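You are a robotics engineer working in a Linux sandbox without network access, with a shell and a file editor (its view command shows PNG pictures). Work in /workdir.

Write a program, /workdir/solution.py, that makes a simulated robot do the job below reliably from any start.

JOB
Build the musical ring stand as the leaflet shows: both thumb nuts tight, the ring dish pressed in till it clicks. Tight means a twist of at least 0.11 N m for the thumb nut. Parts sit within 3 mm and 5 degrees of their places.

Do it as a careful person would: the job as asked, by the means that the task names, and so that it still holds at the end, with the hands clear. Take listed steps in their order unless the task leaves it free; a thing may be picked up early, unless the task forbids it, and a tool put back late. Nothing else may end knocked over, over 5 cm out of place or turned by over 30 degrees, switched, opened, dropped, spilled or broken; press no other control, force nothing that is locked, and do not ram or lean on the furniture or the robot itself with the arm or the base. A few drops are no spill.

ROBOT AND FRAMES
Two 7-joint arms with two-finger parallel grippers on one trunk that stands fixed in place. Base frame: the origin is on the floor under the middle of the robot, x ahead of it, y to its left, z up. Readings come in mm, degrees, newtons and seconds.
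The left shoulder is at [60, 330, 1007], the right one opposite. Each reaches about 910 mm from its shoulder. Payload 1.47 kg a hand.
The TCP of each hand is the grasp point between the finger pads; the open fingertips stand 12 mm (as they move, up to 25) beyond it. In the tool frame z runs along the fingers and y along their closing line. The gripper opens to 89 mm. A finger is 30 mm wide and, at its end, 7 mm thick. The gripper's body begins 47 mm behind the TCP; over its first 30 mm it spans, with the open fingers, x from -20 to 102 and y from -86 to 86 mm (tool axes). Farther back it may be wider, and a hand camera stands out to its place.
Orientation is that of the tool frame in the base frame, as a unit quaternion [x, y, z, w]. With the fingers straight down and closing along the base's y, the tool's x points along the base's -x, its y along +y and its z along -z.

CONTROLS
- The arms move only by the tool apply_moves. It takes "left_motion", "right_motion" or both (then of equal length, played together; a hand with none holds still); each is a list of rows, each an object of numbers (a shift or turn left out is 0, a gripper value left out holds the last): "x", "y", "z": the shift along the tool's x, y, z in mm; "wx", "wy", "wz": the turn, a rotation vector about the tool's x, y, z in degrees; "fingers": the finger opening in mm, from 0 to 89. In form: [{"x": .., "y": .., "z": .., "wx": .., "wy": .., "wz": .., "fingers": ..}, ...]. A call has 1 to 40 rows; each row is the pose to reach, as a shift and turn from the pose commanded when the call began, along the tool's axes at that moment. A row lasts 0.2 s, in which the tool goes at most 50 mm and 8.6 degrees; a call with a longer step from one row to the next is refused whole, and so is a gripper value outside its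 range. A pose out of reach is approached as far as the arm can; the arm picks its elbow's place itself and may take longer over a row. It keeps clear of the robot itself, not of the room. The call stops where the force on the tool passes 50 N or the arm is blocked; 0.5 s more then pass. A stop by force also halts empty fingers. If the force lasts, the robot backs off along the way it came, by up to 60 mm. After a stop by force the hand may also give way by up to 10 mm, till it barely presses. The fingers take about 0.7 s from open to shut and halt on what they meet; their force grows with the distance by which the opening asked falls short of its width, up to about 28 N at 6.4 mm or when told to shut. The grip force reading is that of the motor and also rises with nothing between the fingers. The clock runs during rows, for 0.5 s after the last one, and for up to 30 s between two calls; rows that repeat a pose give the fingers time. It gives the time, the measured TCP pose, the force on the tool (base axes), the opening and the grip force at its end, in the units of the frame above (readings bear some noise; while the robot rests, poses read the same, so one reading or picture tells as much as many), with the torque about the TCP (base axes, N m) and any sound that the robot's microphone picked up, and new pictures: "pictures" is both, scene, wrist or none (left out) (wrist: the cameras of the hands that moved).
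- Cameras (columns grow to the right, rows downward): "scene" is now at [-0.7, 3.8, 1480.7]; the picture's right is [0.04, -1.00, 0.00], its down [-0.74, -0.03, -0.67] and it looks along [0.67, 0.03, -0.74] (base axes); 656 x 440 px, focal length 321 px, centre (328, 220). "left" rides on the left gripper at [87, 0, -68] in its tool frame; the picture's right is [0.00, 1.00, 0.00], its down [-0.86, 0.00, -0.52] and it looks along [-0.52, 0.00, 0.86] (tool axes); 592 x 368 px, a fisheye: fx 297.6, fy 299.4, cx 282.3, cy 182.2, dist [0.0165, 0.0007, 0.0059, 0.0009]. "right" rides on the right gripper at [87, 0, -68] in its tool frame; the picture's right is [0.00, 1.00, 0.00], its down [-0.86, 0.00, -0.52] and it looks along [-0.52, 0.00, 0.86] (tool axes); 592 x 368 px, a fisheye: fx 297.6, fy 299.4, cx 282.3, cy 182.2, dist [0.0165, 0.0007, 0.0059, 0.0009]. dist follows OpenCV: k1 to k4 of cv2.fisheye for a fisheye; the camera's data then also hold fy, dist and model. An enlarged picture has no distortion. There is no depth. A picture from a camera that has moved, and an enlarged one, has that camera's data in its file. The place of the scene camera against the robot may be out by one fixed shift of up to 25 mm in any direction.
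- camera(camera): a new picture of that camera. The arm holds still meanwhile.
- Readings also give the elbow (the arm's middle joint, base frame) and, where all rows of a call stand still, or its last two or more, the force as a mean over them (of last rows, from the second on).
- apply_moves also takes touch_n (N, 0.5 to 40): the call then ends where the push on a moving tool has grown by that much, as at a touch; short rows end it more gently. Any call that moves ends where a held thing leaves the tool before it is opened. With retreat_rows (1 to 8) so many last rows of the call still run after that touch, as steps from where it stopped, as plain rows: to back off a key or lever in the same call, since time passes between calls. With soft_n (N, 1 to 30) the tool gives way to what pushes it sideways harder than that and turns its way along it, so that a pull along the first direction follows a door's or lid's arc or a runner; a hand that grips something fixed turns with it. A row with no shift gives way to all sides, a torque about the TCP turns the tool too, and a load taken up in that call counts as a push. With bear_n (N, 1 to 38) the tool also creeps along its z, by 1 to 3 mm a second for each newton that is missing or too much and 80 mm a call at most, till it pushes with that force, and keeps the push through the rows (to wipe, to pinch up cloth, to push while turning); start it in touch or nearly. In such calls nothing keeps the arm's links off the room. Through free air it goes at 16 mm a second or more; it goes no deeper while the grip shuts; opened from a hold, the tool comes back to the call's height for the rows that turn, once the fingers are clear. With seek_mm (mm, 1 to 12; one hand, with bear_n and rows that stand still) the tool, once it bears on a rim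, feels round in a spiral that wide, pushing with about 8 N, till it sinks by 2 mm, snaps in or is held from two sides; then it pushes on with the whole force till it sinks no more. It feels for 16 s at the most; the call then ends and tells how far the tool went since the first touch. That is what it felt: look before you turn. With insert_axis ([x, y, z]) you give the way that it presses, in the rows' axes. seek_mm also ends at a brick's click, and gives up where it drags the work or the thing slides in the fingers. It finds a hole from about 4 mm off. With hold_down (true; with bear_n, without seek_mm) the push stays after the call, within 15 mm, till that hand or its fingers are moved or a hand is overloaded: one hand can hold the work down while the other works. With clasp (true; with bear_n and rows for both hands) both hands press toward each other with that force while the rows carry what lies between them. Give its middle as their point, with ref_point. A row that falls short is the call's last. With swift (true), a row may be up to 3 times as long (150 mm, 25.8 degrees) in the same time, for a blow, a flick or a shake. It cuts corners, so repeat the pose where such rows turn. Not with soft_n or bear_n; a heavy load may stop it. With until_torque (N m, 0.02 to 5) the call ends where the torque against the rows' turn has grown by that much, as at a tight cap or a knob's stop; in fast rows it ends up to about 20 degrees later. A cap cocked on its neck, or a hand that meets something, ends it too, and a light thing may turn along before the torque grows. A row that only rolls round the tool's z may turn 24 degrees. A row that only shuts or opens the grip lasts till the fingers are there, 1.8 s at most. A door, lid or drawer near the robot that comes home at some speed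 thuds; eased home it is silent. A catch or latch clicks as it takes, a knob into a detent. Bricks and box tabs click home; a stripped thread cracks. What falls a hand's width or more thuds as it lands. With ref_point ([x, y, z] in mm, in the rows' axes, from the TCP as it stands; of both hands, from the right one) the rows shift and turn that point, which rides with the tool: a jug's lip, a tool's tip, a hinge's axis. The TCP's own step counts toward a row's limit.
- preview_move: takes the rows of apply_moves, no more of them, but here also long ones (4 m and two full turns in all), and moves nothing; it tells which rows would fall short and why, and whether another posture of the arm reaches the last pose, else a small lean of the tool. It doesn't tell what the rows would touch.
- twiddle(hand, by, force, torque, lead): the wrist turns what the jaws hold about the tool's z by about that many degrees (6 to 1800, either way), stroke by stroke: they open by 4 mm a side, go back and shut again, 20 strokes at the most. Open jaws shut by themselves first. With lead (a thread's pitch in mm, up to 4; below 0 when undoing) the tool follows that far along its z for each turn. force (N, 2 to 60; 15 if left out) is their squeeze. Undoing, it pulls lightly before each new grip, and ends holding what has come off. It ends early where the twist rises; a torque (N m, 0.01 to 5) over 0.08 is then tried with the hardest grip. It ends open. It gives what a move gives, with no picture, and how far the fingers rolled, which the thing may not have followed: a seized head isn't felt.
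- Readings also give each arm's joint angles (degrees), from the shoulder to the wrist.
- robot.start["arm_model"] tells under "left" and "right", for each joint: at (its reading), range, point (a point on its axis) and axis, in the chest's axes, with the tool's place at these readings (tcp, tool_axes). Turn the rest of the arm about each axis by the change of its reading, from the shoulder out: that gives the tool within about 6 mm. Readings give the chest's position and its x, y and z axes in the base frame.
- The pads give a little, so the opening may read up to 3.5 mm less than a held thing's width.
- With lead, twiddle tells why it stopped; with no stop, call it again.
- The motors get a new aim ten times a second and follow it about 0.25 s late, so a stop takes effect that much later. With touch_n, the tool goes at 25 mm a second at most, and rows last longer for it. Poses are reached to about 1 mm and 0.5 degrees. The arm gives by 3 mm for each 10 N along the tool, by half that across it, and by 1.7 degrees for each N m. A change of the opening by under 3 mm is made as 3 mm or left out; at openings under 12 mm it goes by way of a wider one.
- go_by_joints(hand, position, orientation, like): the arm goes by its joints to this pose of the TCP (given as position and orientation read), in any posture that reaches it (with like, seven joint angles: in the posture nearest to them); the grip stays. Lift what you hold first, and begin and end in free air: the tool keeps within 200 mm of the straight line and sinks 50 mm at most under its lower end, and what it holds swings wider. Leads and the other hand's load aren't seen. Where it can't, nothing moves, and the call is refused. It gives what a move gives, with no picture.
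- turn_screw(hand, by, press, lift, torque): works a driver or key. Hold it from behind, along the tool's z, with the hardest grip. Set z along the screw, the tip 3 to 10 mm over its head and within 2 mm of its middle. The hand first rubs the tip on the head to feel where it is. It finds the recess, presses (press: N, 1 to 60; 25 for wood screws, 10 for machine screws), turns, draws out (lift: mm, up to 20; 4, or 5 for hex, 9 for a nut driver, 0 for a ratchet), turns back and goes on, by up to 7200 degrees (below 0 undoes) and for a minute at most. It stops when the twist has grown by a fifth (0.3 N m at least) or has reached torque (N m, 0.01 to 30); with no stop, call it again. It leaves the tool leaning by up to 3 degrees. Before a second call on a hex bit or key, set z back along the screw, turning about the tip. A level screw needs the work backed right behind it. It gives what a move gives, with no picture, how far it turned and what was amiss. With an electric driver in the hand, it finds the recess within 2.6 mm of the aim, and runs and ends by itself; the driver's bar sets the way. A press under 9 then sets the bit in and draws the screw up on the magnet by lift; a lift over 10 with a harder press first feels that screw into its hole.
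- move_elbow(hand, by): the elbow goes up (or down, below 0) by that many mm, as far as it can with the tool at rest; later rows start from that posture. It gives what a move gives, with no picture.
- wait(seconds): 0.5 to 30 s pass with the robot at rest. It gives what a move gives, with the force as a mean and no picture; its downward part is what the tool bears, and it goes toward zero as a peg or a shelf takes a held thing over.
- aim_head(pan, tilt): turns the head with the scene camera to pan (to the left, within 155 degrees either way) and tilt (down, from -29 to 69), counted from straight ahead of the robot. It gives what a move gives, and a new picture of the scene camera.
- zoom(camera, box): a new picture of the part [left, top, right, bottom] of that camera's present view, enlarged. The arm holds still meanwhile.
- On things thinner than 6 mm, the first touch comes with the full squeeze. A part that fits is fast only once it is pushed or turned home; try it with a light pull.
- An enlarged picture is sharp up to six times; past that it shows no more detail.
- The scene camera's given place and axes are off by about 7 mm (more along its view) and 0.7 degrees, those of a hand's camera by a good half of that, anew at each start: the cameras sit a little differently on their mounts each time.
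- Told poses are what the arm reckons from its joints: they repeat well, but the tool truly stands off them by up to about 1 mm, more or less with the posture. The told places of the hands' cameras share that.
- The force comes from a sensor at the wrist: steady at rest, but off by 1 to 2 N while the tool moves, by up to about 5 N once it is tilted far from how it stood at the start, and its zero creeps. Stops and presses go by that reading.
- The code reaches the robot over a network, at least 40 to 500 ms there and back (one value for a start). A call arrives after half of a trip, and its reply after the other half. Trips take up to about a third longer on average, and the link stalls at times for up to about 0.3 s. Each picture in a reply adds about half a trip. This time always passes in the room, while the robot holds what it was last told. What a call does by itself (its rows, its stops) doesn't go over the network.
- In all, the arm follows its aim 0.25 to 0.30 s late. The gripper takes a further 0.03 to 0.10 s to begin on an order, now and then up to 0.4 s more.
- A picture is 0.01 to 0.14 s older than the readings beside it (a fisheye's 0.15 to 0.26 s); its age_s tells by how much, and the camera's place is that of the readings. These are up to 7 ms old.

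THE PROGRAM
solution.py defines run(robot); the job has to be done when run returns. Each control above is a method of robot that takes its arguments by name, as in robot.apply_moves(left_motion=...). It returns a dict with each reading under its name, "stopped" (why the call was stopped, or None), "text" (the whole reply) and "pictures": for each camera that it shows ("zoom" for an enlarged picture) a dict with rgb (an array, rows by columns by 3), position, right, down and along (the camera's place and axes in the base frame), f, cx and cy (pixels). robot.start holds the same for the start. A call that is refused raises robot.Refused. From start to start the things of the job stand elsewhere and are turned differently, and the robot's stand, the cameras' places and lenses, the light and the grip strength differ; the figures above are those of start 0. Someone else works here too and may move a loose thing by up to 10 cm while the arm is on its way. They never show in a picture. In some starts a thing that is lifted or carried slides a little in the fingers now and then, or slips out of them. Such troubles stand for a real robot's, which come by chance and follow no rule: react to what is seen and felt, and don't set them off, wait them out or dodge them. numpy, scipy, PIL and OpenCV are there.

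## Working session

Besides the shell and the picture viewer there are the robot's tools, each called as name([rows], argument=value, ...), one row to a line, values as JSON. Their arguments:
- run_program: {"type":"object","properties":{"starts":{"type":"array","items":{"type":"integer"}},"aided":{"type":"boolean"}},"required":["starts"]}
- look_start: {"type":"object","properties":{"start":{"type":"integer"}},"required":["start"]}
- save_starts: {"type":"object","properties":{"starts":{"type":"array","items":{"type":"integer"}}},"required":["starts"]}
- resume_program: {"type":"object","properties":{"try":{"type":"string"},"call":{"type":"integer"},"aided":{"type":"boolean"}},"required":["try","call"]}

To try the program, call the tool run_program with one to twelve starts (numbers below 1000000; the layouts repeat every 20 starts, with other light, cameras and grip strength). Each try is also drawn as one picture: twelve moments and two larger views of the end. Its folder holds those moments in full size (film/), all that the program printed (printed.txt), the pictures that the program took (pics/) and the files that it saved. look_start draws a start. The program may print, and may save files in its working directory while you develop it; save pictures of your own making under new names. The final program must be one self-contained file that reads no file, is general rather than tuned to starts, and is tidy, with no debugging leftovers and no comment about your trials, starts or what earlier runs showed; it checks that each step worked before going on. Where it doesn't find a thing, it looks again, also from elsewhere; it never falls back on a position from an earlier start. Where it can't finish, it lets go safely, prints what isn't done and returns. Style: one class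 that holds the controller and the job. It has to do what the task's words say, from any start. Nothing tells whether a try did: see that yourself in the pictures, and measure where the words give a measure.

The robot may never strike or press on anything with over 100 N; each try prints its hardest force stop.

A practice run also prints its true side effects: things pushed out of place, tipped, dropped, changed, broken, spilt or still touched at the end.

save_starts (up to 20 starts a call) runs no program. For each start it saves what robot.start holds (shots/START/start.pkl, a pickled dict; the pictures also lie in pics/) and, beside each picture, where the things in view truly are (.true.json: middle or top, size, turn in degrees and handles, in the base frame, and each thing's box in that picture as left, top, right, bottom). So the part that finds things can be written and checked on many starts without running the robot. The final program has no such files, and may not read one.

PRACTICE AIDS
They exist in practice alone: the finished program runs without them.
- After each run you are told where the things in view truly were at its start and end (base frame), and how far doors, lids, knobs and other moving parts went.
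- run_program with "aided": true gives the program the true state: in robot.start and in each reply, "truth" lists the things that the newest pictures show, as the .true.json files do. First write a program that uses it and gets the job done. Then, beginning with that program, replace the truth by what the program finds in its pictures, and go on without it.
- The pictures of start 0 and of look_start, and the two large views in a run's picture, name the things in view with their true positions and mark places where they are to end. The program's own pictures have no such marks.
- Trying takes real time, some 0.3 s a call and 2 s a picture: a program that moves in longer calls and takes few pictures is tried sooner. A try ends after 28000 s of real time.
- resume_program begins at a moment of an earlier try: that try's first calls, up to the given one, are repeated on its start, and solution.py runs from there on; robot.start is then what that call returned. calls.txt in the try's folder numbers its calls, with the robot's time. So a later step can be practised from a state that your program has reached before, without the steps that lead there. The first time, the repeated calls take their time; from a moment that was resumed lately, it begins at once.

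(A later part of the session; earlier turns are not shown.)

```bash
cd /workdir; sed -n 286,570p dev/p5_job.py
```

```text
        image = cv2.GaussianBlur(shot["rgb"].astype(np.float32), (0, 0), 0.8)
        grain = np.float32(np.clip(np.median(np.hypot(*norm(gradients(image), axis=3))), 0.8, 2.5))
        if hand not in self.whites:
            red, green, blue = np.moveaxis(image, 2, 0)
            self.whites[hand] = np.median(image[(green > 60) & (red - blue < 0.33 * red)], axis=0)
        tools = {**self.aim, hand: tool}
        hands = [(hand_shape(round(self.state[side + "_opening"]), side != hand), tools[side], 1.5) for side in HANDS]
        return {"hand": hand, "tool": tool, "camera": tool @ self.mounts[hand], "f": shot["f"],
                "centre": np.array([shot["cx"], shot["cy"]]) - 0.5, "image": image / grain,
                "colours": colour_maps(image, self.whites[hand]), "edge maps": {}, "hands": hands, "screens": hands}

    def screened(self, view, *apart):
        """The view with all known parts but some as things that may hide others."""
        apart += tuple(self.seated) if "plinth" in apart else ()
        parts = [(model(name), pose, 0.4) for name, pose in self.parts().items() if name not in apart]
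        return {**view, "screens": view["hands"] + parts}

    def calibrate(self, hand):
        """Finds how the camera sits on its hand, from the look of the fingers. Tells whether they showed."""
        views = []
        for opening in (89, 50, 20):
            self.grip(hand, opening)
            shape = fingers_shape(self.state[hand + "_opening"])
            view = self.picture(hand, apply(self.aim[hand], shape["edges"][:, :3]), 11)
            views.append({**view, "camera": MOUNT, "screens": [], "shape": shape})
        pose = sweep(shape, [np.eye(4)], views[-1:], grid(12, 0.5, *MOUNT[:3, :2].T), 0.6)[0]
        pose, _ = fit(None, pose, views, (2, 2, 4, 0, 0, 0), 3, MOUNT)
        pose, share = fit(None, pose, views, (4, 4, 4, 1, 1, 1), 2, pose @ MOUNT)
        if share > 0.35:
            self.mounts[hand] = inv(pose) @ MOUNT
        return share > 0.35

    def overview(self, hand, x, y):
        """A picture straight down on a piece of the table."""
        self.travel(hand, camera_over(x, y, 490, 28), fingers=89)
        return self.picture(hand, ring(275, TABLE, x + 20, y), 0)

    def survey(self, offset):
        """Checks that the known parts are where they were, and finds the others and the room about them."""
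        views = []
        for hand, side in HANDS.items():
            self.park(other_hand(hand))
            views += [self.overview(hand, 620 + offset[0], y * side + offset[1]) for y in (125, 375)]
        self.take_stock(views)
        for name in sorted(self.missing(), key=lambda name: name not in self.lost):
            self.track_down(name, views, offset / 2)
        if "plinth" not in self.loose:
            raise RuntimeError("the plinth is not to be seen")
        if not self.missing():
            self.map_surroundings(views)

    def take_stock(self, views):
        """Drops the parts that are no longer where they were, and searches the views for those that are missing."""
        for name, pose in list(self.loose.items()):
            others = [self.screened(view, name) for view in views]
            may_be_hidden = name == "plinth" and "cover" in self.lost
            if not may_be_hidden and verify(self.looks_of(name), pose, others, (1.5, 1.5, 0.5, 0, 0, 1))[0] < 0.6:
                self.last_seen[name] = self.loose.pop(name)
        for name in LOOSE:
            if name == "movement" and not self.mapped and set(LARGE) <= set(self.loose):
                self.find_table_corner(views)
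                self.map_surroundings(views)
            if name in self.missing() and name not in self.lost:
                self.detect(name, views)
            if name in RACKS and name in self.loose:
                self.read_rack(name, views)

    def missing(self):
        """The parts whose place is not known."""
        return [name for name in PARTS if name not in self.loose and name not in self.seated]

    def search(self, name, views, places, upset, hints=()):
        """How surely the views show a part at one of the places, and its pose, turned as it was if it can be."""
        kind, views = self.looks_of(name), [self.screened(view, name) for view in views]
        places = places[self.open_table(places)]
        sureness, pose = recognise(kind, views, self.open_table, places, upset, hints)
        if name in LARGE and name in self.last_seen and pose[:3, 0] @ self.last_seen[name][:3, 0] < 0:
            pose = pose @ flat(0, 0, 0, 180)
        return sureness, pose

    def detect(self, name, views):
        """Searches the whole table for a part in any of its ways of resting. Tells whether it was found."""
        sureness, pose = self.search(name, views, block((330, -600), (930, 540), 20, 20), False)
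        if sureness > SURE:
            self.loose[name] = pose
        return sureness > SURE

    def read_rack(self, rack, views):
        """Finds which way round a holder stands and which of the missing parts are in it."""
        views, trials = [self.screened(view) for view in views], []
        wanted = {name: slot for name, slot in RACKS[rack].items() if name in self.missing() and name not in self.lost}
        for yaw in SIDES:
            holder = self.loose[rack] @ flat(0, 0, 0, yaw)
            seen = {name: verify(model(name), holder @ slot, views, (1, 1, 0.5, 0, 0, 1))
                    for name, slot in wanted.items()}
            trials.append((sum(max(0.3, sureness) for sureness, _ in seen.values()), holder, seen))
        _, self.loose[rack], seen = max(trials, key=lambda trial: trial[0])
        self.loose.update({name: pose for name, (sureness, pose) in seen.items() if sureness > 0.4})

    def track_down(self, name, views, offset):
        """Looks closely for a missing part where it was last, and then where the table shows something like it."""
        middle = model(name)["middle"]
        if name in self.last_seen and self.hunt(name, apply(self.last_seen[name], middle) + offset):
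            return
        self.hunt(name, apply(self.search(name, views, block((330, -600), (930, 540), 5, 95), True)[1], middle))

    def viewpoints(self, hand, spot):
        """Up to three poses of the tool from which its camera sees a spot from different sides."""
        poses = np.array([camera_on(spot, 300, downward(yaw, tilt)) for yaw in ROUND for tilt in (0, 15, 30, 45, 60)])
        costs = solve(self.arms[hand], poses)[1]
        costs[headroom(widened(self.height_map(), 20), poses, hand_shape(89)["points"]) < 15] = np.inf
        sights = poses[:, :3, :3] @ MOUNT[:3, 2]
        chosen, merits = [], -norm(sights[:, :2], axis=1)
        while len(chosen) < 3 and np.isfinite(costs).any():
            chosen.append((costs - 4 * merits).argmin())
            costs[chosen] = np.inf
            merits = norm(sights[:, None] - sights[chosen], axis=2).min(axis=1)
        return poses[chosen]

    def hunt(self, name, spot):
        """Looks for a part from several sides of a spot, however it has fallen. Tells whether it was found."""
        hand, spot, views = "left" if spot[1] > 0 else "right", np.r_[spot[:2], TABLE + 25], []
        self.park(other_hand(hand))
        for pose in self.viewpoints(hand, spot):
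            self.travel(hand, pose, fingers=89)
            views.append(self.picture(hand, ring(130, spot[2], *spot[:2]), 0))
        return len(views) > 1 and self.identify(name, views, spot)

    def likely_poses(self, name, spot):
        """Where near a spot a part may be: where it was last, or in a slot or a seat that its like has not taken."""
        kind, middle = kind_of(name), np.r_[model(name)["middle"], 1]
        poses = [self.loose[rack] @ slot for rack in RACKS if rack in self.loose
                 for other, slot in RACKS[rack].items() if kind_of(other) == kind]
        poses += list(self.loose["plinth"] @ self.open_seats(name)) if "plinth" in self.loose and kind in SEATS else []
        poses += [self.last_seen[name]] if name in self.last_seen else []
        taken = [pose @ middle for other, pose in self.parts().items() if kind_of(other) == kind]
        poses = [pose for pose in poses if norm(pose[:3, 3] - spot) < 150
                 and all(norm(pose @ middle - place) > 10 for place in taken)]
        return distinct(model(name), np.array(poses), 3) if poses else ()

    def identify(self, name, views, spot):
        """Searches close views of a spot for a part, and notes where it is. Tells whether it was found."""
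        hints = self.likely_poses(name, spot)
        sureness, pose = self.search(name, views, block(spot[:2] - 150, spot[:2] + 150, 5, 125), True, hints)
        if sureness > SURE:
            self.lost.discard(name)
            seat = self.seat_at(name, pose)
            if seat is None:
                self.loose[name] = righted(self.looks_of(name), pose)
            else:
                self.seated[name] = seat
        return sureness > SURE

    def open_table(self, points):
        """Which of the points lie over the table and clear of the surroundings."""
        return (points[:, :2] > self.table_corner + 4).all(axis=1) & (self.surroundings[cells(points)] <= TABLE)

    def seat_at(self, name, pose):
        """The open seat that a part at a pose has fallen into, if any."""
        if kind_of(name) not in SEATS or "plinth" not in self.loose:
            return None
        twins = inv(self.loose["plinth"]) @ pose @ model(name)["twins"]
        for seat, depth in itertools.product(self.open_seats(name), (0, 2, 4) if kind_of(name) == "nut" else (0,)):
            nearest = twins[(twins[:, :3, :3] * seat[:3, :3]).sum(axis=(1, 2)).argmax()]
            shift, swing = gap_between(raised(seat, -depth), nearest)
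            if shift < 2.5 and swing < 4.2:
                return raised(seat, -depth)
        return None

    def find_table_corner(self, views):
        """Finds the table's front and right edges."""
        views = [self.screened(view) for view in views]
        front = table_edge(views, 0, range(560, 330, -2), (-280, 400))
        right = table_edge(views, 1, range(-260, -640, -2), (500, 900))
        self.table_corner = np.array([front or 330, right or -600])

    def map_surroundings(self, views):
        """Notes what stands behind and beside the parts (the leaflet, other work) as walls to keep off."""
        marks, long_marks = np.zeros((2, *MAP_SIZE), np.uint8)
        for view in views:
            paper = ndimage.binary_erosion(view["colours"][WHITE] > 0.5, iterations=2)
            signs = paper | (outlines(view).sum(axis=0) > 0.8)
            labels, _ = ndimage.label(signs & unexplained(self.screened(view), 10), np.ones((3, 3)))
            boxes = ndimage.find_objects(labels)
            spans = np.array([0] + [max(side.stop - side.start for side in sides) for sides in boxes])
            for layer, least in ((marks, 15), (long_marks, 190)):
                rows, columns = np.nonzero(spans[labels] > least)
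                layer[cells(on_level(view, np.c_[columns, rows], TABLE))] = 1
        x, y = MAP_CORNER[:, None, None] + CELL * np.indices(MAP_SIZE)
        behind = np.maximum.accumulate(long_marks * (x > 780) * (y > self.table_corner[1] + 25), axis=0) | (x > 960)
        if self.missing():
            behind = cv2.morphologyEx(behind, cv2.MORPH_OPEN, np.ones((1, 65)))
        beside = np.maximum.accumulate(marks * (y > 500) * (x > self.table_corner[0] + 25), axis=1) | (y > 660)
        leaning = np.minimum(behind * 20 + 5 * CELL * np.cumsum(behind, axis=0), 280)
        self.surroundings = widened(np.float32(TABLE + np.maximum(leaning, beside * 150)), 6)
        self.mapped = True
        if not self.missing():
            nearest = np.min([apply(pose, model(name)["middle"])[:2] for name, pose in self.loose.items()], axis=0)
            self.table_corner = np.where(self.table_corner == (330, -600), nearest - 20, self.table_corner)

    def refine(self, name, view):
        """Fits a part that stands about where it was last seen. Tells whether it is in view."""
        kind, pose, view = self.looks_of(name), self.loose[name], self.screened(view, name)
        upright, lean = abs(pose[2, 2]) > 0.9, 0 if is_resting(kind, pose) else 1.5
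        swivel = 0 if kind_of(name) == "nut" and upright else 3
        if upright and lean:
            pose, share = locate(kind, pose, [view], (3, 3, 0.5, lean, lean / 3, swivel), pose)
        else:
            axes = frame(apply(pose, kind["middle"]))
            pose, share = locate(kind, pose, [view], (3, 3, 0.5, lean, lean, swivel), axes)
        best = (share + 0.4 * max(0, colour_agreement(kind, pose, view)), pose)
        if best[0] < 0.8 and name == "plinth":
            self.last_seen[name] = self.loose[name]
            elsewhere = self.search(name, [view], block(pose[:2, 3] - 130, pose[:2, 3] + 130, 20, 20), False)
            best = max(best, elsewhere, key=lambda entry: entry[0])
        if best[0] > 0.7:
            self.loose[name] = best[1]
        return best[0] > 0.7

    def look(self, hand, name, margin=18):
        """Takes a close picture of a part and measures it anew."""
        view = self.picture(hand, apply(self.loose[name], self.looks_of(name)["corners"]), margin, 160)
        if not self.refine(name, view):
            self.lose(name, "is not where it was")
        return view

    def stereo(self, hand, name):
        """The tool's pose, and pictures of the plinth and a part from both hands, brought into agreement.

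        They are matched on the plinth or, while the cover in the hand hides that, on the cover. The plinth then lies
        where the far camera's line of sight meets the level at which the near one saw it last.
        """
        stand = self.looks_of("plinth")
        points = np.vstack([apply(self.loose["plinth"], stand["corners"]),
                            apply(self.parts()[name], model(name)["corners"])])
        far, near = (self.picture(side, points, 8) for side in (other_hand(hand), hand))
        if not self.refine("plinth", far):
            self.lose("plinth", "is not where it was")
        is_hidden = bool(self.held) and name == "cover"
        if is_hidden:
            self.gauge_held(near["tool"], [self.screened(near, name)])
            from_near = near["tool"] @ self.held["pose"]
            axes = frame(from_near[:3, 3])
            from_far, share = locate(model(name), from_near, [self.screened(far, name)], LEVEL_SLACK, axes)
        else:
            from_far = self.loose["plinth"]
            from_near, share = locate(stand, from_far, [self.screened(near, "plinth")], LEVEL_SLACK, from_far)
        if share < 0.5:
            return near["tool"], [self.screened(far, name)]
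        mend = from_near @ inv(from_far)
        plinth, far["camera"] = mend @ self.loose["plinth"], mend @ far["camera"]
        if not is_hidden:
            self.levels[hand] = plinth[2, 3]
        sight = apply(plinth, 30 * Z) - far["camera"][:3, 3]
        self.loose["plinth"] = frame(sight * (self.levels[hand] - plinth[2, 3]) / sight[2]) @ plinth
        return near["tool"], [self.screened(view, name) for view in (near, far)]

    def gauge_held(self, tool, views):
        """Measures how the held part sits in the fingers. Tells whether the views show it."""
        kind, pose = model(self.held["name"]), tool @ self.held["pose"]
        across, axes = 0.7 if views[0]["hand"] == self.held["hand"] else 1.9, pose @ self.held["grasp"]["contact"]
        found, share = locate(kind, pose, views, (3, across, 3, 1, 4, 1.9), axes)
        if share < 0.6:
            wider = locate(kind, pose, views, (5, across, 5, 1, 10, 4 if self.held["name"] == "cover" else 1.9), axes)
            found, share = wider if wider[1] > share + 0.1 else (found, share)
        if share > 0.4:
            self.held["pose"] = inv(tool) @ found
        return share > 0.4

    # Planning

    def height_map(self, *apart, foreign=True):
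        """How high things stand over each cell of the table, leaving out some parts and the one in the hand."""
        heights = self.surroundings.copy() if foreign else np.full(MAP_SIZE, TABLE, np.float32)
        solids = [apply(pose, corners) for name, pose in self.parts().items() for corners in model(name)["solids"]
                  if name not in apart and not (self.held and self.held["name"] == name)]
        layer = np.zeros_like(heights)
        for corners in sorted(solids, key=lambda corners: corners[:, 2].max()):
            cv2.fillConvexPoly(layer, cv2.convexHull(np.int32(np.c_[cells(corners)][:, ::-1])), corners[:, 2].max())
        return np.maximum(heights, layer)

    def rate(self, name, poses, grasps, rise=0.0):
        """The cost of each grasp of a part at each of the poses, for each hand; infinite where it can't be done."""
        heights = self.height_map(name)
        fine, coarse = widened(heights, 3), widened(heights, 7)
```

```bash
cd /workdir; sed -n 570,850p dev/p5_job.py
```

```text
        fine, coarse = widened(heights, 3), widened(heights, 7)
        tools = poses[:, None] @ np.array([grasp["pose"] for grasp in grasps])
        room = np.full(tools.shape[:2], -1.0)
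        for k, grasp in enumerate(grasps):
            opening = opening_for(grasp)
            shape, closed = hand_shape(opening), backed(tools[:, k], fingertip(opening) - fingertip(grasp["width"]))
            free = closed[:, 2, 2] < -0.1
            free[free] = headroom(fine, closed[free], shape["fine"]) > 1
            rooms = [headroom(coarse, backed(tools[free, k], back), shape["coarse"]) for back in (0, 30)]
            room[free, k] = np.minimum(*rooms) - 4
        costs = np.full((*room.shape, len(HANDS)), np.inf)
        for k, hand in enumerate(HANDS):
            arm, chosen = self.arms[hand], tools[room > 0]
            joints, strain = solve(arm, chosen)
            strain = np.maximum(strain, solve(arm, raised(chosen, rise) if rise else hovering(chosen), joints)[1])
            strain[arm_headroom(heights, arm, joints) < 0] = np.inf
            across = np.maximum(0, -HANDS[hand] * chosen[:, 1, 3]) / 300
            like_other_view = np.maximum(0, -HANDS[hand] * chosen[:, 1, 0] - 0.5) * 2 * (rise > 0)
            costs[room > 0, k] = strain + across + like_other_view + 2 / (room[room > 0] + 3)
        return costs + np.array([grasp["cost"] for grasp in grasps])[:, None] / 2

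    def bounded(self, heights):
        """A height map in which all is taken that lies near the table's edges or out of easy reach."""
        x, y = MAP_CORNER[:, None, None] + CELL * np.indices(MAP_SIZE)
        inside = (x > self.table_corner[0] + 20) & (y > self.table_corner[1] + 20) & (x < 800) & (y < 500)
        return np.where(inside, heights, np.float32(TABLE + 300))

    def free_places(self, name, reserved=None):
        """Poses in which a part can be put down, spread over the free parts of the table."""
        kind, heights = model(name), self.bounded(self.height_map(name))
        if reserved is not None:
            cv2.fillConvexPoly(heights, cv2.convexHull(np.int32(np.c_[cells(reserved)][:, ::-1])), TABLE + 40)
        x, y = MAP_CORNER[:, None, None] + CELL * np.indices(MAP_SIZE)
        merit = np.minimum(elbow_room(heights), 80)
        merit = np.where((merit > 22) & (x < 720) & (y < 450), merit - np.hypot(x - 520, y) / 10, -np.inf)
        poses = []
        for _ in range(12):
            best = np.unravel_index(merit.argmax(), MAP_SIZE)
            if np.isfinite(merit[best]):
                poses += [flat(x[best], y[best], 0, yaw) @ rest for rest, _ in kind["rests"][:2] for yaw in ROUND]
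                merit[np.hypot(x - x[best], y - y[best]) < 60] = -np.inf
        poses = np.array(poses).reshape(-1, 4, 4)
        return poses[headroom(widened(heights, 10), poses, surface(kind)) > -0.5]

    def route(self, name, *wishes):
        """Like cheapest_way, given its further arguments; where the usual grasps won't do, it adds makeshift ones."""
        grasps = self.grasps[kind_of(name)]
        plan = self.cheapest_way(name, grasps, *wishes)
        if plan is None and "pane" in name:
            self.loose[name] = self.loose[name] @ model(name)["twins"][2]
            plan = self.cheapest_way(name, grasps, *wishes)
        if plan is None:
            others, points = makeshift_grasps(kind_of(name)), surface(model(name))
            costs = self.rate(name, self.loose[name][None], others)[0].min(axis=1)
            usable = [others[k] for k in np.argsort(costs) if np.isfinite(costs[k]) and encloses(others[k], points)]
            plan = self.cheapest_way(name, grasps + usable[:60], *wishes) if usable else None
        return plan

    def cheapest_way(self, name, grasps, goals, penalties, rise, final, reserved):
        """The first stage of the cheapest way to one of the goals: hand, grasp, pose, and what to do there."""
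        start = self.rate(name, self.loose[name][None], grasps)[0]
        poses, costs = goals, self.rate(name, goals, grasps, rise) + np.reshape(penalties, (-1, 1, 1))
        if final:
            costs[:, [not grasp["final"] for grasp in grasps]] = np.inf
        if not np.isfinite(start).any():
            return None
        if (start + costs).min() > 3.5 and name != "plinth" and "pane" not in name:
            places = self.free_places(name, reserved)
            rates, between = self.rate(name, places, grasps), np.full((len(places), 1, 1), np.inf)
            for _ in range(3):
                onward = np.concatenate([costs, rates + between]).min(axis=0)
                between = 2.5 + (rates + onward).min(axis=(1, 2), keepdims=True, initial=np.inf)
            poses, costs = np.concatenate([goals, places]), np.concatenate([costs, rates + between])
        best = np.unravel_index((start + costs).argmin(), costs.shape)
        if not np.isfinite((start + costs)[best]):
            return self.way_by_both_hands(name, grasps, start, costs[:len(goals)].min(axis=0))
        return list(HANDS)[best[2]], grasps[best[1]], poses[best[0]], None if best[0] < len(goals) else self.set_down

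    def way_by_both_hands(self, name, grasps, start, finish):
        """Like cheapest_way, for one hand that picks a part up and passes it to the other; the costs are given."""
        pads, axes = pad_places(grasps), np.array([grasp["pose"][:3, 2] for grasp in grasps])
        gaps = norm(pads[:, None, :, None] - pads[None, :, None, :], axis=-1).min(axis=(2, 3))
        aligned = np.abs(axes @ axes.T)
        fitting = np.where((gaps > 35) & (aligned < 0.6), aligned + 100 / (gaps + 1), np.inf)
        costs = start[:, None] + finish[None, :, ::-1] + fitting[..., None]
        order = np.argsort(costs, axis=None)[:min(600, np.isfinite(costs).sum())]
        for first, second, side in zip(*np.unravel_index(order, costs.shape)):
            hand, giving, taking = list(HANDS)[side], grasps[first], grasps[second]
            if hands_pass(giving, taking):
                pose = self.meeting_place(name, {hand: giving, other_hand(hand): taking})
                if pose is not None:
                    return hand, giving, pose, functools.partial(self.hand_over, taking)
        return None

    def meeting_place(self, name, grasps):
        """A pose of a part, low over a free piece of table, at which each hand comes to its grasp from its own side."""
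        kind, heights = model(name), self.height_map(name)
        left, right = (grasps[hand]["pose"][:3, 2] for hand in HANDS)
        level = frame(rotation=Rotation.align_vectors([-Z, Y], [left + right, right - left])[0].as_matrix())
        spots = np.mgrid[450:731:70, -150:151:75, TABLE + 80:TABLE + 181:50].reshape(3, -1).T
        poses = np.array([frame(spot, turn(Y, pitch) @ turn(X, bank)) @ level @ frame(-kind["middle"])
                          for spot in spots for pitch in (-20, 0, 20) for bank in (-20, 0, 20)])
        poses = poses[headroom(widened(heights, 25), poses, surface(kind)) > 20]
        middles = poses[:, :3, :3] @ kind["middle"] + poses[:, :3, 3]
        costs = (middles[:, 2] - TABLE) / 100 - np.minimum(elbow_room(self.bounded(heights))[cells(middles)], 80) / 50
        for side, hand in enumerate(HANDS):
            tools = poses @ grasps[hand]["pose"]
            costs += self.rate(name, poses, [grasps[hand]])[:, 0, side] + solve(self.arms[hand], backed(tools, 150))[1]
        return poses[costs.argmin()] if np.isfinite(costs).any() else None

    # Handling

    def close_on(self, hand, grasp, pose):
        """Feels its way to a grasp of a part at a pose, and grips. Gives how the part sits in the fingers, or None."""
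        tool = raised(pose @ grasp["pose"], -grasp["dive"])
        self.follow(hand, [backed(tool, 45), backed(tool, 32)], hold=1)
        self.follow(hand, [backed(tool, 4)], step=5, touch_n=5)
        if gap_between(self.aim[hand], tool)[0] < 6:
            self.follow(hand, [tool], step=2, hold=1, touch_n=4)
        if gap_between(self.aim[hand], tool)[0] < 2.5:
            self.grip(hand, 0)
            if 0.5 * grasp["width"] < self.state[hand + "_opening"] + 1 < grasp["width"] + 4:
                return {"hand": hand, "grasp": grasp, "width": grasp["width"], "pose": inv(tool) @ pose}
        grasp["cost"] += 1
        return None

    def take(self, name, hand, grasp):
        """Picks a part up. Tells False if a close look shows it so far off that the plan no longer holds."""
        planned = self.loose[name]
        self.hover(hand, name, planned @ grasp["pose"], opening_for(grasp))
        shift, swing = gap_between(planned, self.loose[name])
        if shift > 8 or swing > 8:
            return False
        hold = self.close_on(hand, grasp, self.loose[name])
        if hold is None:
            self.let_go(hand, grasp["width"])
            self.lose(name, "did not come between the fingers")
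        self.held = {**hold, "name": name, "origin": self.loose.pop(name)}
        self.follow(hand, [raised(self.aim[hand], 22)], step=7)
        return True

    def look_at_held(self, hand):
        """Measures the held part with one hand's camera. Tells whether it shows."""
        name, holder = self.held["name"], self.held["hand"]
        self.check_hold(holder)
        view = self.picture(hand, apply(self.parts()[name], model(name)["corners"]), 12, 80)
        return self.gauge_held(view["tool"] if hand == holder else self.aim[holder], [self.screened(view, name)])

    def hand_over(self, grasp, pose):
        """Passes the held part to the other hand, at a pose in the air."""
        name, giver, given = (self.held[key] for key in ("name", "hand", "grasp"))
        taker = other_hand(giver)
        self.travel(giver, pose @ inv(self.held["pose"]))
        self.look_at_held(giver)
        self.follow(giver, [pose @ inv(self.held["pose"])], hold=2)
        self.travel(taker, backed(pose @ grasp["pose"], 150), fingers=opening_for(grasp))
        for distance in (90, 50):
            self.follow(taker, [backed(self.parts()[name] @ grasp["pose"], distance)], step=20, hold=3)
            shows = self.look_at_held(taker)
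        hold = self.close_on(taker, grasp, self.parts()[name]) if shows else None
        leaver, opening = (giver, opening_for(given)) if hold else (taker, opening_for(grasp))
        self.held.update(hold or {})
        self.grip(leaver, opening)
        self.follow(leaver, [backed(self.aim[leaver], 110)], step=15)
        self.park(leaver)
        if hold is None:
            raise RuntimeError(f"the {taker} hand could not take the {name} over")

    def let_go(self, hand, width):
        """Opens the fingers a little wider than the part, and draws them away."""
        self.held = None
        self.grip(hand, width + GAPE)
        clear = raised(backed(self.aim[hand], 30), 6)
        self.follow(hand, [clear], step=10)
        self.follow(hand, [raised(backed(clear, 15), 50)], hold=2)

    def lower(self, hand, goal, force=4.0):
        """Lowers the tool till it touches, at most a little past the goal. Gives how far above the goal it ends."""
        if self.aim[hand][2, 3] < goal[2, 3] + 4 or self.follow(hand, [raised(goal, 3)], step=4, touch_n=force):
            self.follow(hand, [raised(goal, -2.5)], step=1.2, hold=1, touch_n=force)
        return self.tool(hand)[2, 3] - goal[2, 3]

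    def set_down(self, pose, outcome=None):
        """Puts the held part down in a pose, from which it may settle into another."""
        hand, name, width = (self.held[key] for key in ("hand", "name", "width"))
        self.travel(hand, raised(pose @ inv(self.held["pose"]), 18))
        self.look_at_held(hand)
        goal = pose @ inv(self.held["pose"])
        self.follow(hand, [raised(goal, 14)], step=10, hold=1)
        self.lower(hand, goal, 3)
        self.loose[name] = pose if outcome is None else outcome
        self.let_go(hand, width)
        self.look(hand, name)

    def rate_held(self, poses, rise=0.0):
        """The cost of taking the held part, as it is grasped, to each of the poses."""
        costs = self.rate(self.held["name"], poses, [self.held["grasp"]], rise)
        return costs[:, 0, list(HANDS).index(self.held["hand"])]

    def put_back(self):
        """Puts a held part where it came from or, if the hand can't do that, on a free place."""
        if self.held:
            places = np.concatenate([self.held["origin"][None], self.free_places(self.held["name"])])
            costs = self.rate_held(places)
            self.set_down(places[0 if np.isfinite(costs[0]) else costs.argmin()])

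    def bring(self, name, goals, penalties=0.0, rise=0.0, final=True, reserved=None):
        """Gets a part into a hand that can take it to one of the goals, and gives that goal.

        The hand must be able to rise so far from there and, if final, hold the part as it is built in. The part is not
        put down on the way within the reserved outline.
        """
        wishes = (goals, penalties, rise, final, reserved)
        for _ in range(9):
            if self.held and self.held["name"] == name and self.held["grasp"]["final"] >= final:
                costs = self.rate_held(goals, rise) + penalties
                if np.isfinite(costs).any():
                    return goals[costs.argmin()]
            self.put_back()
            if name not in self.loose:
                raise RuntimeError(f"the {name} is not to be seen")
            plan = self.route(name, *wishes)
            if plan is not None:
                hand, grasp, pose, next_step = plan
                if self.take(name, hand, grasp) and next_step:
                    next_step(pose)
            elif not (reserved is None and self.make_room(name, wishes) or name != "plinth" and self.drag(name)):
                break
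        raise RuntimeError(f"found no way to handle the {name}")

    def put_aside(self, name, reserved):
        """Moves a part to a free place outside the reserved outline."""
        places = self.free_places(name, reserved)
        self.set_down(self.bring(name, places, 2.5 * (places[:, 2, 2] < 0.9), final=False, reserved=reserved))

    def topple(self, name):
        """Lays a nut that stands on its head on its side, by letting it go on its rim, tilted past its balance."""
        places, rim = self.free_places(name), frame((10.4, 0, 27))
        lying = places[np.abs(places[:, 2, 2]) < 0.5]
        tilted = raised(lying @ rim @ frame(rotation=turn(Y, 37)) @ inv(rim), -2.4)
        pose = self.bring(name, tilted, final=False)
        self.set_down(pose, lying[norm(tilted - pose, axis=(1, 2)).argmin()])

    def make_room(self, name, wishes):
        """Deals with a neighbour that hems a part in: its like is used first, a small part is put aside."""
        middles = {other: apply(pose, model(other)["middle"]) for other, pose in self.loose.items()}
        reserved = ring(130, TABLE, *middles[name][:2])
        for distance, other in sorted((norm(middle - middles[name]), other) for other, middle in middles.items()):
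            alike = kind_of(other) == kind_of(name) and other not in SMALL
            if not (0 < distance < 125 and (alike or other in SMALL)):
                continue
            pose = self.loose.pop(other)
            is_in_the_way = self.route(name, *wishes) is not None
            self.loose[other] = pose
            if not is_in_the_way:
                continue
            if alike and self.route(other, *wishes):
                self.loose[name], self.loose[other] = self.loose[other], self.loose[name]
                return True
            if not alike and self.route(other, self.free_places(other, reserved), 0, 0, False, reserved):
                self.put_aside(other, reserved)
                return True
        return False

    def drag_merits(self, name, shifts):
        """What each shift of a part gains in room and in grasps; minus infinity where the part can't slide to."""
        heights, pose = self.height_map(name), self.loose[name]
        points = apply(pose, surface(model(name)))
        climbs, corner = -headroom(-widened(-heights, 3), shifts, points), points[:, :2].min(axis=0)
        on_table = (corner + shifts[:, :2, 3] > np.minimum(self.table_corner + 20, corner - 1)).all(axis=1)
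        slides = on_table & (climbs < max(climbs[0], 0) + 3)
        steep = sorted(self.grasps[kind_of(name)], key=lambda grasp: (pose @ grasp["pose"])[2, 2])[:16]
        ends = np.concatenate([shifts[slides], frame() + 0.8 * (shifts[slides] - frame())]) @ pose
        graspable = np.isfinite(self.rate(name, ends, steep)).any(axis=(1, 2)).reshape(2, -1).all(axis=0)
        room = elbow_room(self.bounded(heights))[cells(points + shifts[:, None, :3, 3])].min(axis=1)
        merits = np.minimum(room, 60) - np.abs(norm(shifts[:, :3, 3], axis=1) - 30) / 8
        merits[slides] += 45 * graspable
        return np.where(slides, merits, -np.inf)

    def way_to_drag(self, name):
        """The hand, its pose with shut fingertips on a part, and the best shift that it can give the part."""
```

```bash
cd /workdir; cat dev/p4_arm.py; cat dev/off.py; cat /tmp/v1.py; cat /tmp/dr.py; ls runs/035_start126 | head -50
```

```text
# Hands, arms and grasps

HANDS = {"left": 1, "right": -1}
DOWN = np.diag([-1.0, 1.0, -1.0])
MOUNT = frame((86.6, 0, -67.8), turn(Y, -31.1) @ turn(Z, 90))


def downward(yaw, tilt=0.0):
    """A tool that points down, tilted toward its camera's side; at yaw 0 the camera is on the -x side."""
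    return turn(Z, yaw) @ DOWN @ turn(Y, tilt)


def other_hand(hand):
    return "left" if hand == "right" else "right"


def camera_over(x, y, height, tilt):
    """The pose of a tilted tool that has its camera at a height over a point of the table."""
    rotation = downward(180, tilt)
    return frame((x, y, TABLE + height) - rotation @ MOUNT[:3, 3], rotation)


def camera_on(spot, distance, rotation):
    """The pose of a tool, turned as given, whose camera looks straight at a spot from a distance."""
    return frame(spot - rotation @ apply(MOUNT, distance * Z), rotation)


def lookout(hand, swivel):
    """A pose of a hand on its own side, from which its camera sees the work; it may be swivelled toward the robot."""
    side = HANDS[hand]
    return flat(550, 0, 0, swivel * side) @ frame((-50, 370 * side, TABLE + 290), downward(-90 * side, -15))


def fingertip(opening):
    """How far the fingertips stand beyond the TCP."""
    return np.sqrt(54.5 ** 2 - (opening / 2 - 9.1) ** 2) - 29.37


def finger_plate(half, inner, outer, tip, radius):
    """A plate of a finger, with rounded corners at its tip."""
    angles = np.radians(range(0, 91, 18))
    outline = [*zip(half - radius + radius * np.cos(angles), tip - radius + radius * np.sin(angles)), (half, tip - 45)]
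    return np.array([(side * x, y, z) for x, z in outline for side in (-1, 1) for y in (inner, outer)])


def tips_on(spot, rotation):
    """The pose of a tool, turned as given, whose shut fingers touch a spot with their lowest points."""
    tips = finger_plate(15.8, 0, 1, fingertip(0), 3.9) @ rotation.T
    return frame(spot - tips[tips[:, 2] < tips[:, 2].min() + 0.5].mean(axis=0), rotation)


@functools.lru_cache(None)
def fingers_shape(opening):
    """The ends of the fingers as the hand's camera sees them."""
    tip, solids = fingertip(opening), []
    for side in (-1, 1):
        face, seam, back = side * (opening / 2 + np.array([0, 2.06, 7.03]))
        solids += [finger_plate(14.64, face, seam, tip - 1.48, 2.8), finger_plate(15.78, seam, back, tip, 3.94)]
    shape = build_shape([(solid + (1, 0, 0), GREY) for solid in solids], spacing=0.7)
    edges = shape["edges"]
    return {**shape, "edges": edges[edges[:, 2] > tip - np.where(np.abs(edges[:, 1]) < opening / 2 + 2.5, 35, 12)]}


@functools.lru_cache(None)
def hand_shape(opening, whole=True):
    """The room that the hand (or only what its camera sees of it) takes up, with points all over it."""
    tip, gap, solids = fingertip(opening), opening / 2, []
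    for side in (-1, 1):
        solids += [finger_plate(15.8, side * gap, side * (gap + 7.1), tip, 3.9),
                   np.vstack([box(-16, 16, side * gap, side * (gap + 7.1), tip - 12, tip - 11),
                              box(-16, 16, side * gap, side * (gap + 16), tip - 60, tip - 22)])]
    fingers = build_shape([(solid, GREY) for solid in solids], spacing=4)
    solids = [np.vstack([box(-9, 9, side * gap, side * (gap + 17), tip - 42, tip - 41),
                         box(-9, 9, side * gap, side * (gap + 48), tip - 77, tip - 70),
                         box(-9, 9, 0, side * 51, -82, -80)]) for side in (-1, 1)]
    solids += [np.vstack([box(-21, 21, -50, 50, -48, -47), box(-37, 37, -45, 45, -152, -151)])]
    if whole:
        solids += [box(-55, -30, -16, 16, -116, -80), box(68, 108, -14, 14, -98, -63),
                   lathe((53, -295), (53, -152), sides=12),
                   np.vstack([box(70, 85, -6, 6, -98, -85), box(30, 36, -6, 6, -130, -112)])]
    body = build_shape([(solid, GREY) for solid in solids], spacing=6)
    fine, coarse = (np.vstack([shape["edges"][:, :3], shape["faces"][:, :3], shape["corners"]])
                    for shape in (fingers, body))
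    return {**joined([(fingers, np.eye(4)), (body, np.eye(4))]),
            "fine": fine, "coarse": coarse, "points": np.vstack([fine, coarse])}


def forward(arm, joints):
    """The tool's pose for rows of joint angles, with a point on each joint's axis, and the axes."""
    pose, points, axes = np.tile(np.eye(4), (len(joints), 1, 1)), [], []
    for angles, at, point, axis in zip(joints.T, arm["at"], arm["point"], arm["axis"]):
        points.append(pose[:, :3, :3] @ point + pose[:, :3, 3])
        axes.append(pose[:, :3, :3] @ axis)
        step = np.tile(np.eye(4), (len(joints), 1, 1))
        step[:, :3, :3] = Rotation.from_rotvec(np.outer(angles - at, axis), degrees=True).as_matrix()
        step[:, :3, 3] = point - step[:, :3, :3] @ point
        pose = pose @ step
    return pose @ arm["tool"], np.stack(points, axis=1), np.stack(axes, axis=1)


def solve(arm, poses, seeds=None):
    """Joint angles with the elbow up for each pose, and how strained they are (infinite if out of reach)."""
    if seeds is None:
        seeds = np.tile([0, 10, 0, 100, 0, 70, 0.0], (len(poses), 1))
        seeds[:, 0] = np.degrees(np.arctan2(*(poses[:, :2, 3] - arm["point"][0][:2]).T[::-1])) * arm["axis"][0][2]
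    joints = np.array(seeds, float)
    for count in range(32):
        now, points, axes = forward(arm, joints)
        shift = (poses[:, :3, 3] - now[:, :3, 3]) / 300
        swing = np.cross(now[:, :3, 2], poses[:, :3, 2])
        error = np.c_[shift, swing]
        tilts = axes - (axes @ now[:, :3, 2:3]) * now[:, None, :3, 2]
        slopes = np.concatenate([np.cross(axes, now[:, None, :3, 3] - points) / 300, tilts], axis=2)
        ease = np.radians(joints) * (0, 0, -0.4, 0, 0, 0, 0) * (count < 24)
        wanted = error - (ease[:, None] @ slopes)[:, 0]
        damped = slopes.transpose(0, 2, 1) @ slopes + 1e-3 * np.eye(6)
        step = ease + (slopes @ np.linalg.solve(damped, wanted[..., None]))[..., 0]
        joints += np.degrees(step * np.minimum(1, 0.4 / np.abs(step).max(axis=1, initial=1e-9))[:, None])
    roll = np.arctan2(*((poses[:, :3, 0] * now[:, :3, k]).sum(axis=1) for k in (1, 0)))
    joints[:, 6] += np.degrees(roll) * (arm["axis"][6] @ arm["tool"][:3, 2])
    joints = (joints + 180) % 360 - 180
    room = np.minimum(joints - arm["range"][:, 0], arm["range"][:, 1] - joints)
    strain = (np.maximum(0, 1 - room / (60, 30, 60, 60, 80, 40, 60)) ** 2).sum(axis=1)
    return joints, np.where((norm(error, axis=1) < 0.004) & (room.min(axis=1) > 10), strain, np.inf)


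def raised(poses, height):
    return frame((0, 0, height)) @ poses


def backed(poses, distance):
    """The poses of the tool, drawn back along its fingers."""
    return poses @ frame((0, 0, -distance))


def hovering(poses):
    """Where the tool waits, with the part in its camera's view, before it goes to a grasp."""
    return raised(backed(poses, 45), 55)


def pinch(point, yaw, tilt, width, depth, offset, cost, final=True):
    """A grasp in a part's frame: the pads take the point at a depth from their tips, and off their middle.

    A final grasp is one by which the part may be built in; with a dive, the fingers go on down till they touch.
    """
    pose = frame(point, downward(yaw, tilt)) @ frame((-offset, 0, depth - fingertip(width)))
    contact = frame(point, pose[:3, :3])
    return {"pose": pose, "width": width, "contact": contact, "cost": cost, "final": final, "dive": 0}


def from_above(x, floor, yaws, tilts, width, cost=0.0, final=True):
    """Grasps of an upright part, in which the fingers reach down to the floor height."""
    grasps = []
    for yaw, tilt in itertools.product(yaws, tilts):
        grasp = pinch((x, 0, floor + 5), yaw, tilt, width, 5, -8 * np.sign(tilt), cost + abs(tilt) / 25, final)
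        lowest = apply(grasp["pose"], finger_plate(15.8, 0, 1, fingertip(width), 3.9))[:, 2].min()
        grasps.append({**grasp, "pose": raised(grasp["pose"], floor - lowest)})
    return grasps


def carried_over(base, grasps, **changes):
    """Grasps that are given in a base frame, in the part's frame."""
    return [{**grasp, "pose": base @ grasp["pose"], "contact": base @ grasp["contact"], **changes} for grasp in grasps]


def from_aside(height, tilts, width, depth, offsets, cost=0.0, final=True):
    """Grasps of a part that lies on its side, across its axis."""
    return [pinch((0, 0, height), yaw, tilt, width, depth, offset, cost + abs(offset) / 30, final)
            for yaw in (0, 180) for size in tilts for tilt in (size, -size) for offset in offsets]


def for_shifting(kind, yaws, offsets):
    """Grasps straight down on a part that lies in its first way of resting, good only for putting it elsewhere."""
    rest, grasps = KINDS[kind]["rests"][0][0], []
    for yaw, offset in itertools.product(yaws, offsets):
        across = downward(yaw)[:, 1]
        spread = apply(rest, KINDS[kind]["corners"]) @ across
        middle = across * (spread.max() + spread.min()) / 2 + (0, 0, TABLE + 7)
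        grasps.append(pinch(middle, yaw, 0, np.ptp(spread), 5, offset, 3.0 + abs(offset) / 10, False))
    return carried_over(inv(rest), grasps)


def either_way(*sizes):
    """The sizes, with both signs."""
    return sorted({sign * size for size in sizes for sign in (1, -1)})


def pane_grasps(length):
    """Grasps of a pane by its faces and, for when it lies flat, by two of its edges."""
    grasps = from_above(0, 36, SIDES, either_way(0, 15, 30, 45, 60, 75), 4)
    for x in either_way(length / 10, length / 4):
        grasps += from_above(x, 36, SIDES, either_way(0, 20, 45, 60), 4, 1.0)
    tilts = either_way(0, 15, 30, 45)
    edges = [grasp for x in either_way(0, length / 2 - 18) for grasp in from_above(x, 0, SIDES, tilts, 54, 1)]
    if length + GAPE < 89:
        for y in either_way(0, 12):
            edges += carried_over(flat(0, y, 0), from_above(0, 0, (90, 270), tilts, length, 1 + abs(y) / 20))
    for tip in (90, -90):
        grasps += carried_over(frame((0, 0, 27), turn(X, tip)), edges, final=False, dive=2.2)
    return grasps


def pillar_grasps():
    """Grasps of a pillar from its top and, for when it lies, from its side."""
    grasps = from_above(0, 40, (0, 90, 180, 270), either_way(0, 15, 30), 17)
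    sideways = from_above(0, -6.5, SIDES, either_way(0, 15, 30, 45), 17, 1.0)
    for height in (50, 35):
        grasps += carried_over(frame((0, 0, height), turn(Y, -90)), sideways)
    return grasps


def dish_grasps():
    """Grasps of the cone that keep the fingers just off the dish, and grasps of the spindle to shift it by."""
    grasps = from_above(0, 80.5, SIDES, either_way(0, 15, 30, 45), 15.8)
    for yaw, tilt in itertools.product(SIDES, either_way(60, 75, 90)):
        grasp = pinch((0, 0, 90), yaw, tilt, 15.8, 6, 0, abs(abs(tilt) - 75) / 60)
        lowest = apply(grasp["pose"], finger_plate(15.8, 0, 1, fingertip(15.8), 3.9))[:, 2].min()
        grasps.append({**grasp, "pose": raised(grasp["pose"], 80.5 - lowest)})
    return grasps + from_aside(48, (90, 110, 130, 150), 5, 7, (0,), 1.0, False)


GAPE = 11
SIDES, ROUND = (0, 180), range(0, 360, 30)
GRASPS = {
    "plinth": from_above(0, PLINTH_TOP + 2.5, (90, 270), (0, 10, -10, 20, -20, 30), 79)
    + [grasp for x in STUDS for grasp in from_above(x, PLINTH_TOP + 2, range(0, 360, 15), (15, 30, 45), 5, 2.0)],
    "movement": from_above(0, 1.6, SIDES, (0, 10, -10, 20, -20, 30, 40), 42)
    + carried_over(flat(0, 6, 0), from_above(0, 5.2, (90, 270), either_way(0, 15, 30, 45), 46.5, 2.0, False)),
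    "nut": from_above(0, 19.5, ROUND, (0,), 21.1)
    + from_aside(21.5, range(20, 81, 10), 21.1, 7, (-8, -4, 0, 4, 8), 0, False)
    + from_aside(4, (150, 165, 180), 14, 5, (-5, 0, 5), 1.0, False) + for_shifting("nut", ROUND, (-11, 0, 11)),
    "pillar": pillar_grasps(),
    "long pane": pane_grasps(105),
    "short pane": pane_grasps(75),
    "cover": from_above(0, 10, np.arange(0, 360, 22.5), (0, 15, 30, 45, -15), 27.6),
    "dish": dish_grasps(),
}


def pane_pinches(length):
    """Lines (point, direction, width) along which a pane can be pinched."""
    return ([((x, 0, z), Y, 4) for x in either_way(0, length / 2 - 6) for z in (6, 27, 48)]
            + [((x, 0, 27), Z, 54) for x in either_way(length / 2 - 10)])


PINCHES = {
    "plinth": [((x, y, 12), Z, 18) for x, y in ((0, 50), (0, -50), (65, 0), (-65, 0))],
    "movement": [((x, 0, 4), Y, 42) for x in either_way(0, 15)] + [((x, 0, 3), Y, 19.4) for x in either_way(34)]
    + [((0, y, z), X, 47) for y in either_way(15) for z in (4, 8)] + [((x, 0, 2), Z, 4) for x in either_way(32)],
    "nut": [((0, 0, z), axis, width) for z, width in ((5, 14), (21.5, 21.1)) for axis in (X, Y)]
    + [((0, 0, 13.5), Z, 27)],
    "pillar": [((0, 0, z), axis, 17) for z in (15, 26, 38, 50, 60) for axis in (X, Y)] + [((0, 0, 38.5), Z, 77)],
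    "long pane": pane_pinches(105),
    "short pane": pane_pinches(75),
    "cover": [((0, 0, 17), turn(Z, yaw) @ Y, 27.6) for yaw in range(0, 180, 30)]
    + [((x, y, 4), Z, 8) for x, y in ((0, 46), (0, -46), (61, 0), (-61, 0))],
    "dish": [((0, 0, z), Y, 5) for z in (20, 35, 50, 62)] + [((0, 0, 90), Y, 15.8), ((0, 0, 76.5), Y, 55)]
    + [((x, y, 75.5), Z, 5.5) for x, y, _ in ring(21, 0, sides=6)],
}


@functools.lru_cache(None)
def makeshift_grasps(kind):
    """Grasps from every side on each line (point, direction, width) along which a part can be pinched."""
    grasps, middle = [], KINDS[kind]["corners"].mean(axis=0)
    for point, axis, width in PINCHES[kind]:
        base = frame(point, Rotation.align_vectors([axis], [Y])[0].as_matrix())
        grasps += carried_over(base, [pinch((0, 0, 0), yaw, tilt, width, depth, offset,
                                            norm(point - middle) / 15 + abs(offset) / 8 + 6 / depth, False)
                                      for yaw in SIDES for tilt in np.arange(0, 360, 7.5)
                                      for depth, offset in ((7, 0), (3, 0), (5, 10), (5, -10))])
    return grasps


def encloses(grasp, points):
    """Whether the hand, open or shut, keeps off the part whose surface the points cover."""
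    local = apply(inv(grasp["pose"]), points)
    return not any((local @ planes[:, :3].T + planes[:, 3] < -0.8).all(axis=1).any() for gape in (1, GAPE)
                   for planes, _, _ in hand_shape(min(89, round(grasp["width"]) + gape))["hulls"])


def opening_for(grasp):
    return min(89, round(grasp["width"]) + GAPE)


def pad_places(grasps):
    """Where the two pads touch the part, for each of the grasps."""
    return np.array([apply(grasp["contact"], np.outer((-0.5, 0.5), Y) * grasp["width"]) for grasp in grasps])


def hands_pass(giving, taking):
    """Whether two hands keep off each other while one comes to its grasp of a part and the other leaves its own."""
    giver, taker = (hand_shape(opening_for(grasp))["points"] for grasp in (giving, taking))
    tree = KDTree(taker)
    for leaving, coming in ((0, 0), (0, 25), (25, 0), (0, 60), (60, 0), (0, 100), (100, 0), (0, 150)):
        points = apply(inv(backed(taking["pose"], coming)) @ backed(giving["pose"], leaving), giver)
        if np.isfinite(tree.query(points, distance_upper_bound=14)[0]).any():
            return False
    return True
"""offline replay of vision: b=load(run,n) ; v=view(b,run,n)"""
from full import *
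import json,glob,copy,re,builtins
P=builtins.print
from PIL import Image
from mont import mont
def pic(run,n):
    run=R(run); calls=[int(l.split()[0]) for l in open(run+'/calls.txt') if l.split()[-1]=='zoom']
    pics=sorted(glob.glob(run+'/pics/*_zoom.png'),key=lambda f:int(f.split('/')[-1].split('_')[0]))
    return pics[calls.index(n)-len(calls)]
class Fake:
    Refused=KeyError
    def __init__(s,run): s.run=run; s.queue=[]
    def zoom(s,camera,box):
        f=pic(s.run,s.queue.pop(0)); p=json.load(open(f[:-3]+'json')); p['rgb']=np.array(Image.open(f).convert('RGB'))
        return {'pictures':{'zoom':p}}
@functools.lru_cache(4)
def snaps(run):
    out={}
    with open(run+'/snaps.pkl','rb') as f:
        while True:
            try: n,h,d=pickle.load(f); out[n]=(h,d)
            except EOFError: return out
def R(run): return run if '/' in run else glob.glob(f'/workdir/runs/{run}*')[0]
def load(run,n,queue=()):
    run=R(run); saves=sorted(glob.glob(run+'/s0*.pkl')) or sorted(glob.glob('/workdir/runs/029_start101/s0*.pkl')); early=[f for f in saves if int(f.split('/')[-1][1:5])<=n] or saves[:1]
    b=Dev.load(Fake(run),early[-1]); b.offline=True
    if os.path.exists(run+'/snaps.pkl'):
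        d=copy.deepcopy(snaps(run)[n][1]); st=d.pop('state'); b.__dict__.update(d); b.state.update(st)
    b.robot.queue=list(queue) or [n]; b.n=n-1
    os.makedirs('/tmp/off',exist_ok=True); os.chdir('/tmp/off')
    return b
def view(run,n):
    b=load(run,n); h=snaps(R(run))[n][0]
    return b,b.picture(h,ring(10,TABLE,600,0),0)
import sys; sys.path.insert(0,'/workdir/dev')
from mc import *
def top(b,name):
    h=b.height_map(name); im=cv2.cvtColor(np.uint8(np.clip(255-(h-TABLE)*2-40*(h>TABLE),0,255)),cv2.COLOR_GRAY2BGR)
    x,y=MAP_CORNER[:,None,None]+CELL*np.indices(MAP_SIZE); im[((x<b.table_corner[0])|(y<b.table_corner[1]))&(h<=TABLE)]=(255,220,200)
    im[cells(apply(b.loose[name],np.vstack([model(name)['edges'][:,:3],model(name)['faces'][:,:3]])))]=(0,0,255)
    return im[80:390,150:620][::-1,::-1]
if __name__=='__main__':
    ims=[]
    for name,run,ri,p,yaw in [('pillar 3','025_start3',0,(658,-175),94),('pillar 3','023_start17',0,(551,-166),-38),('pillar 3','025_start3',0,(586,-102),164),('pillar 3','023_start17',0,(522,-48),28),('short pane 2','025_start3',0,(588,72),-171),('dish','025_start5',1,(663,-69),-149-180),('dish','025_start8',1,(627,54),-72),('movement','025_start7',0,(839,-139),152),('dish','025_start5',1,(663,-69),-149)]:
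        b=state(run,name); b.loose[name]=flat(*p,0,yaw)@model(name)['rests'][ri][0]; ims.append(top(b,name))
    cv2.imwrite('/tmp/m.png',np.vstack([np.hstack(ims[i:i+3]) for i in (0,3,6)]))
import sys; sys.path.insert(0,'/workdir/dev')
from ins import *
for run in sys.argv[1:]:
    Z_=zooms(run)
    for m in re.finditer(r'\[(\d+) \d+s\] drag ([a-z]+(?: pane)?(?: \d)?) (.*)',open(R(run)+'/log.txt').read()):
        n=int(m.group(1)); name=m.group(2); z=[z for z in Z_ if z>n][0]
        b=load(run,z); t0=time.process_time()
        if name not in b.loose: continue
        w=RingStandBuilder.way_to_drag(b,name)
        P(run,n,name,apply(b.loose[name],model(name)['middle']).round(),w and (w[0],w[2][:2,3].round()),'was',m.group(3).split('array')[-1],f'{time.process_time()-t0:.0f}s',flush=True)
calls.txt
film
film.png
h0096.pkl
h0143.pkl
h0150.pkl
log.txt
o0027_survey.jpg
o0036_gaugeplinth.jpg
o0043_lookplinth.jpg
o0045_lookmovement.jpg
o0053_gaugemovement.jpg
o0056_gaugemovement.jpg
o0064_inspectmovement.jpg
o0067_looknut1.jpg
o0096_huntnut1.jpg
o0096_survey.jpg
o0098_looknut1.jpg
o0105_gaugenut1.jpg
o0112_looknut1.jpg
o0115_looknut1.jpg
o0143_huntnut1.jpg
o0150_huntnut1.jpg
o0150_survey.jpg
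o0163_survey.jpg
o0175_survey.jpg
o0187_survey.jpg
o0199_survey.jpg
o0211_survey.jpg
o0223_survey.jpg
o0235_survey.jpg
pics
printed.txt
s0027_survey.pkl
s0064_movement.pkl
snaps.pkl
solution.py
```

View /workdir/runs/035_start126/o0150_huntnut1.jpg

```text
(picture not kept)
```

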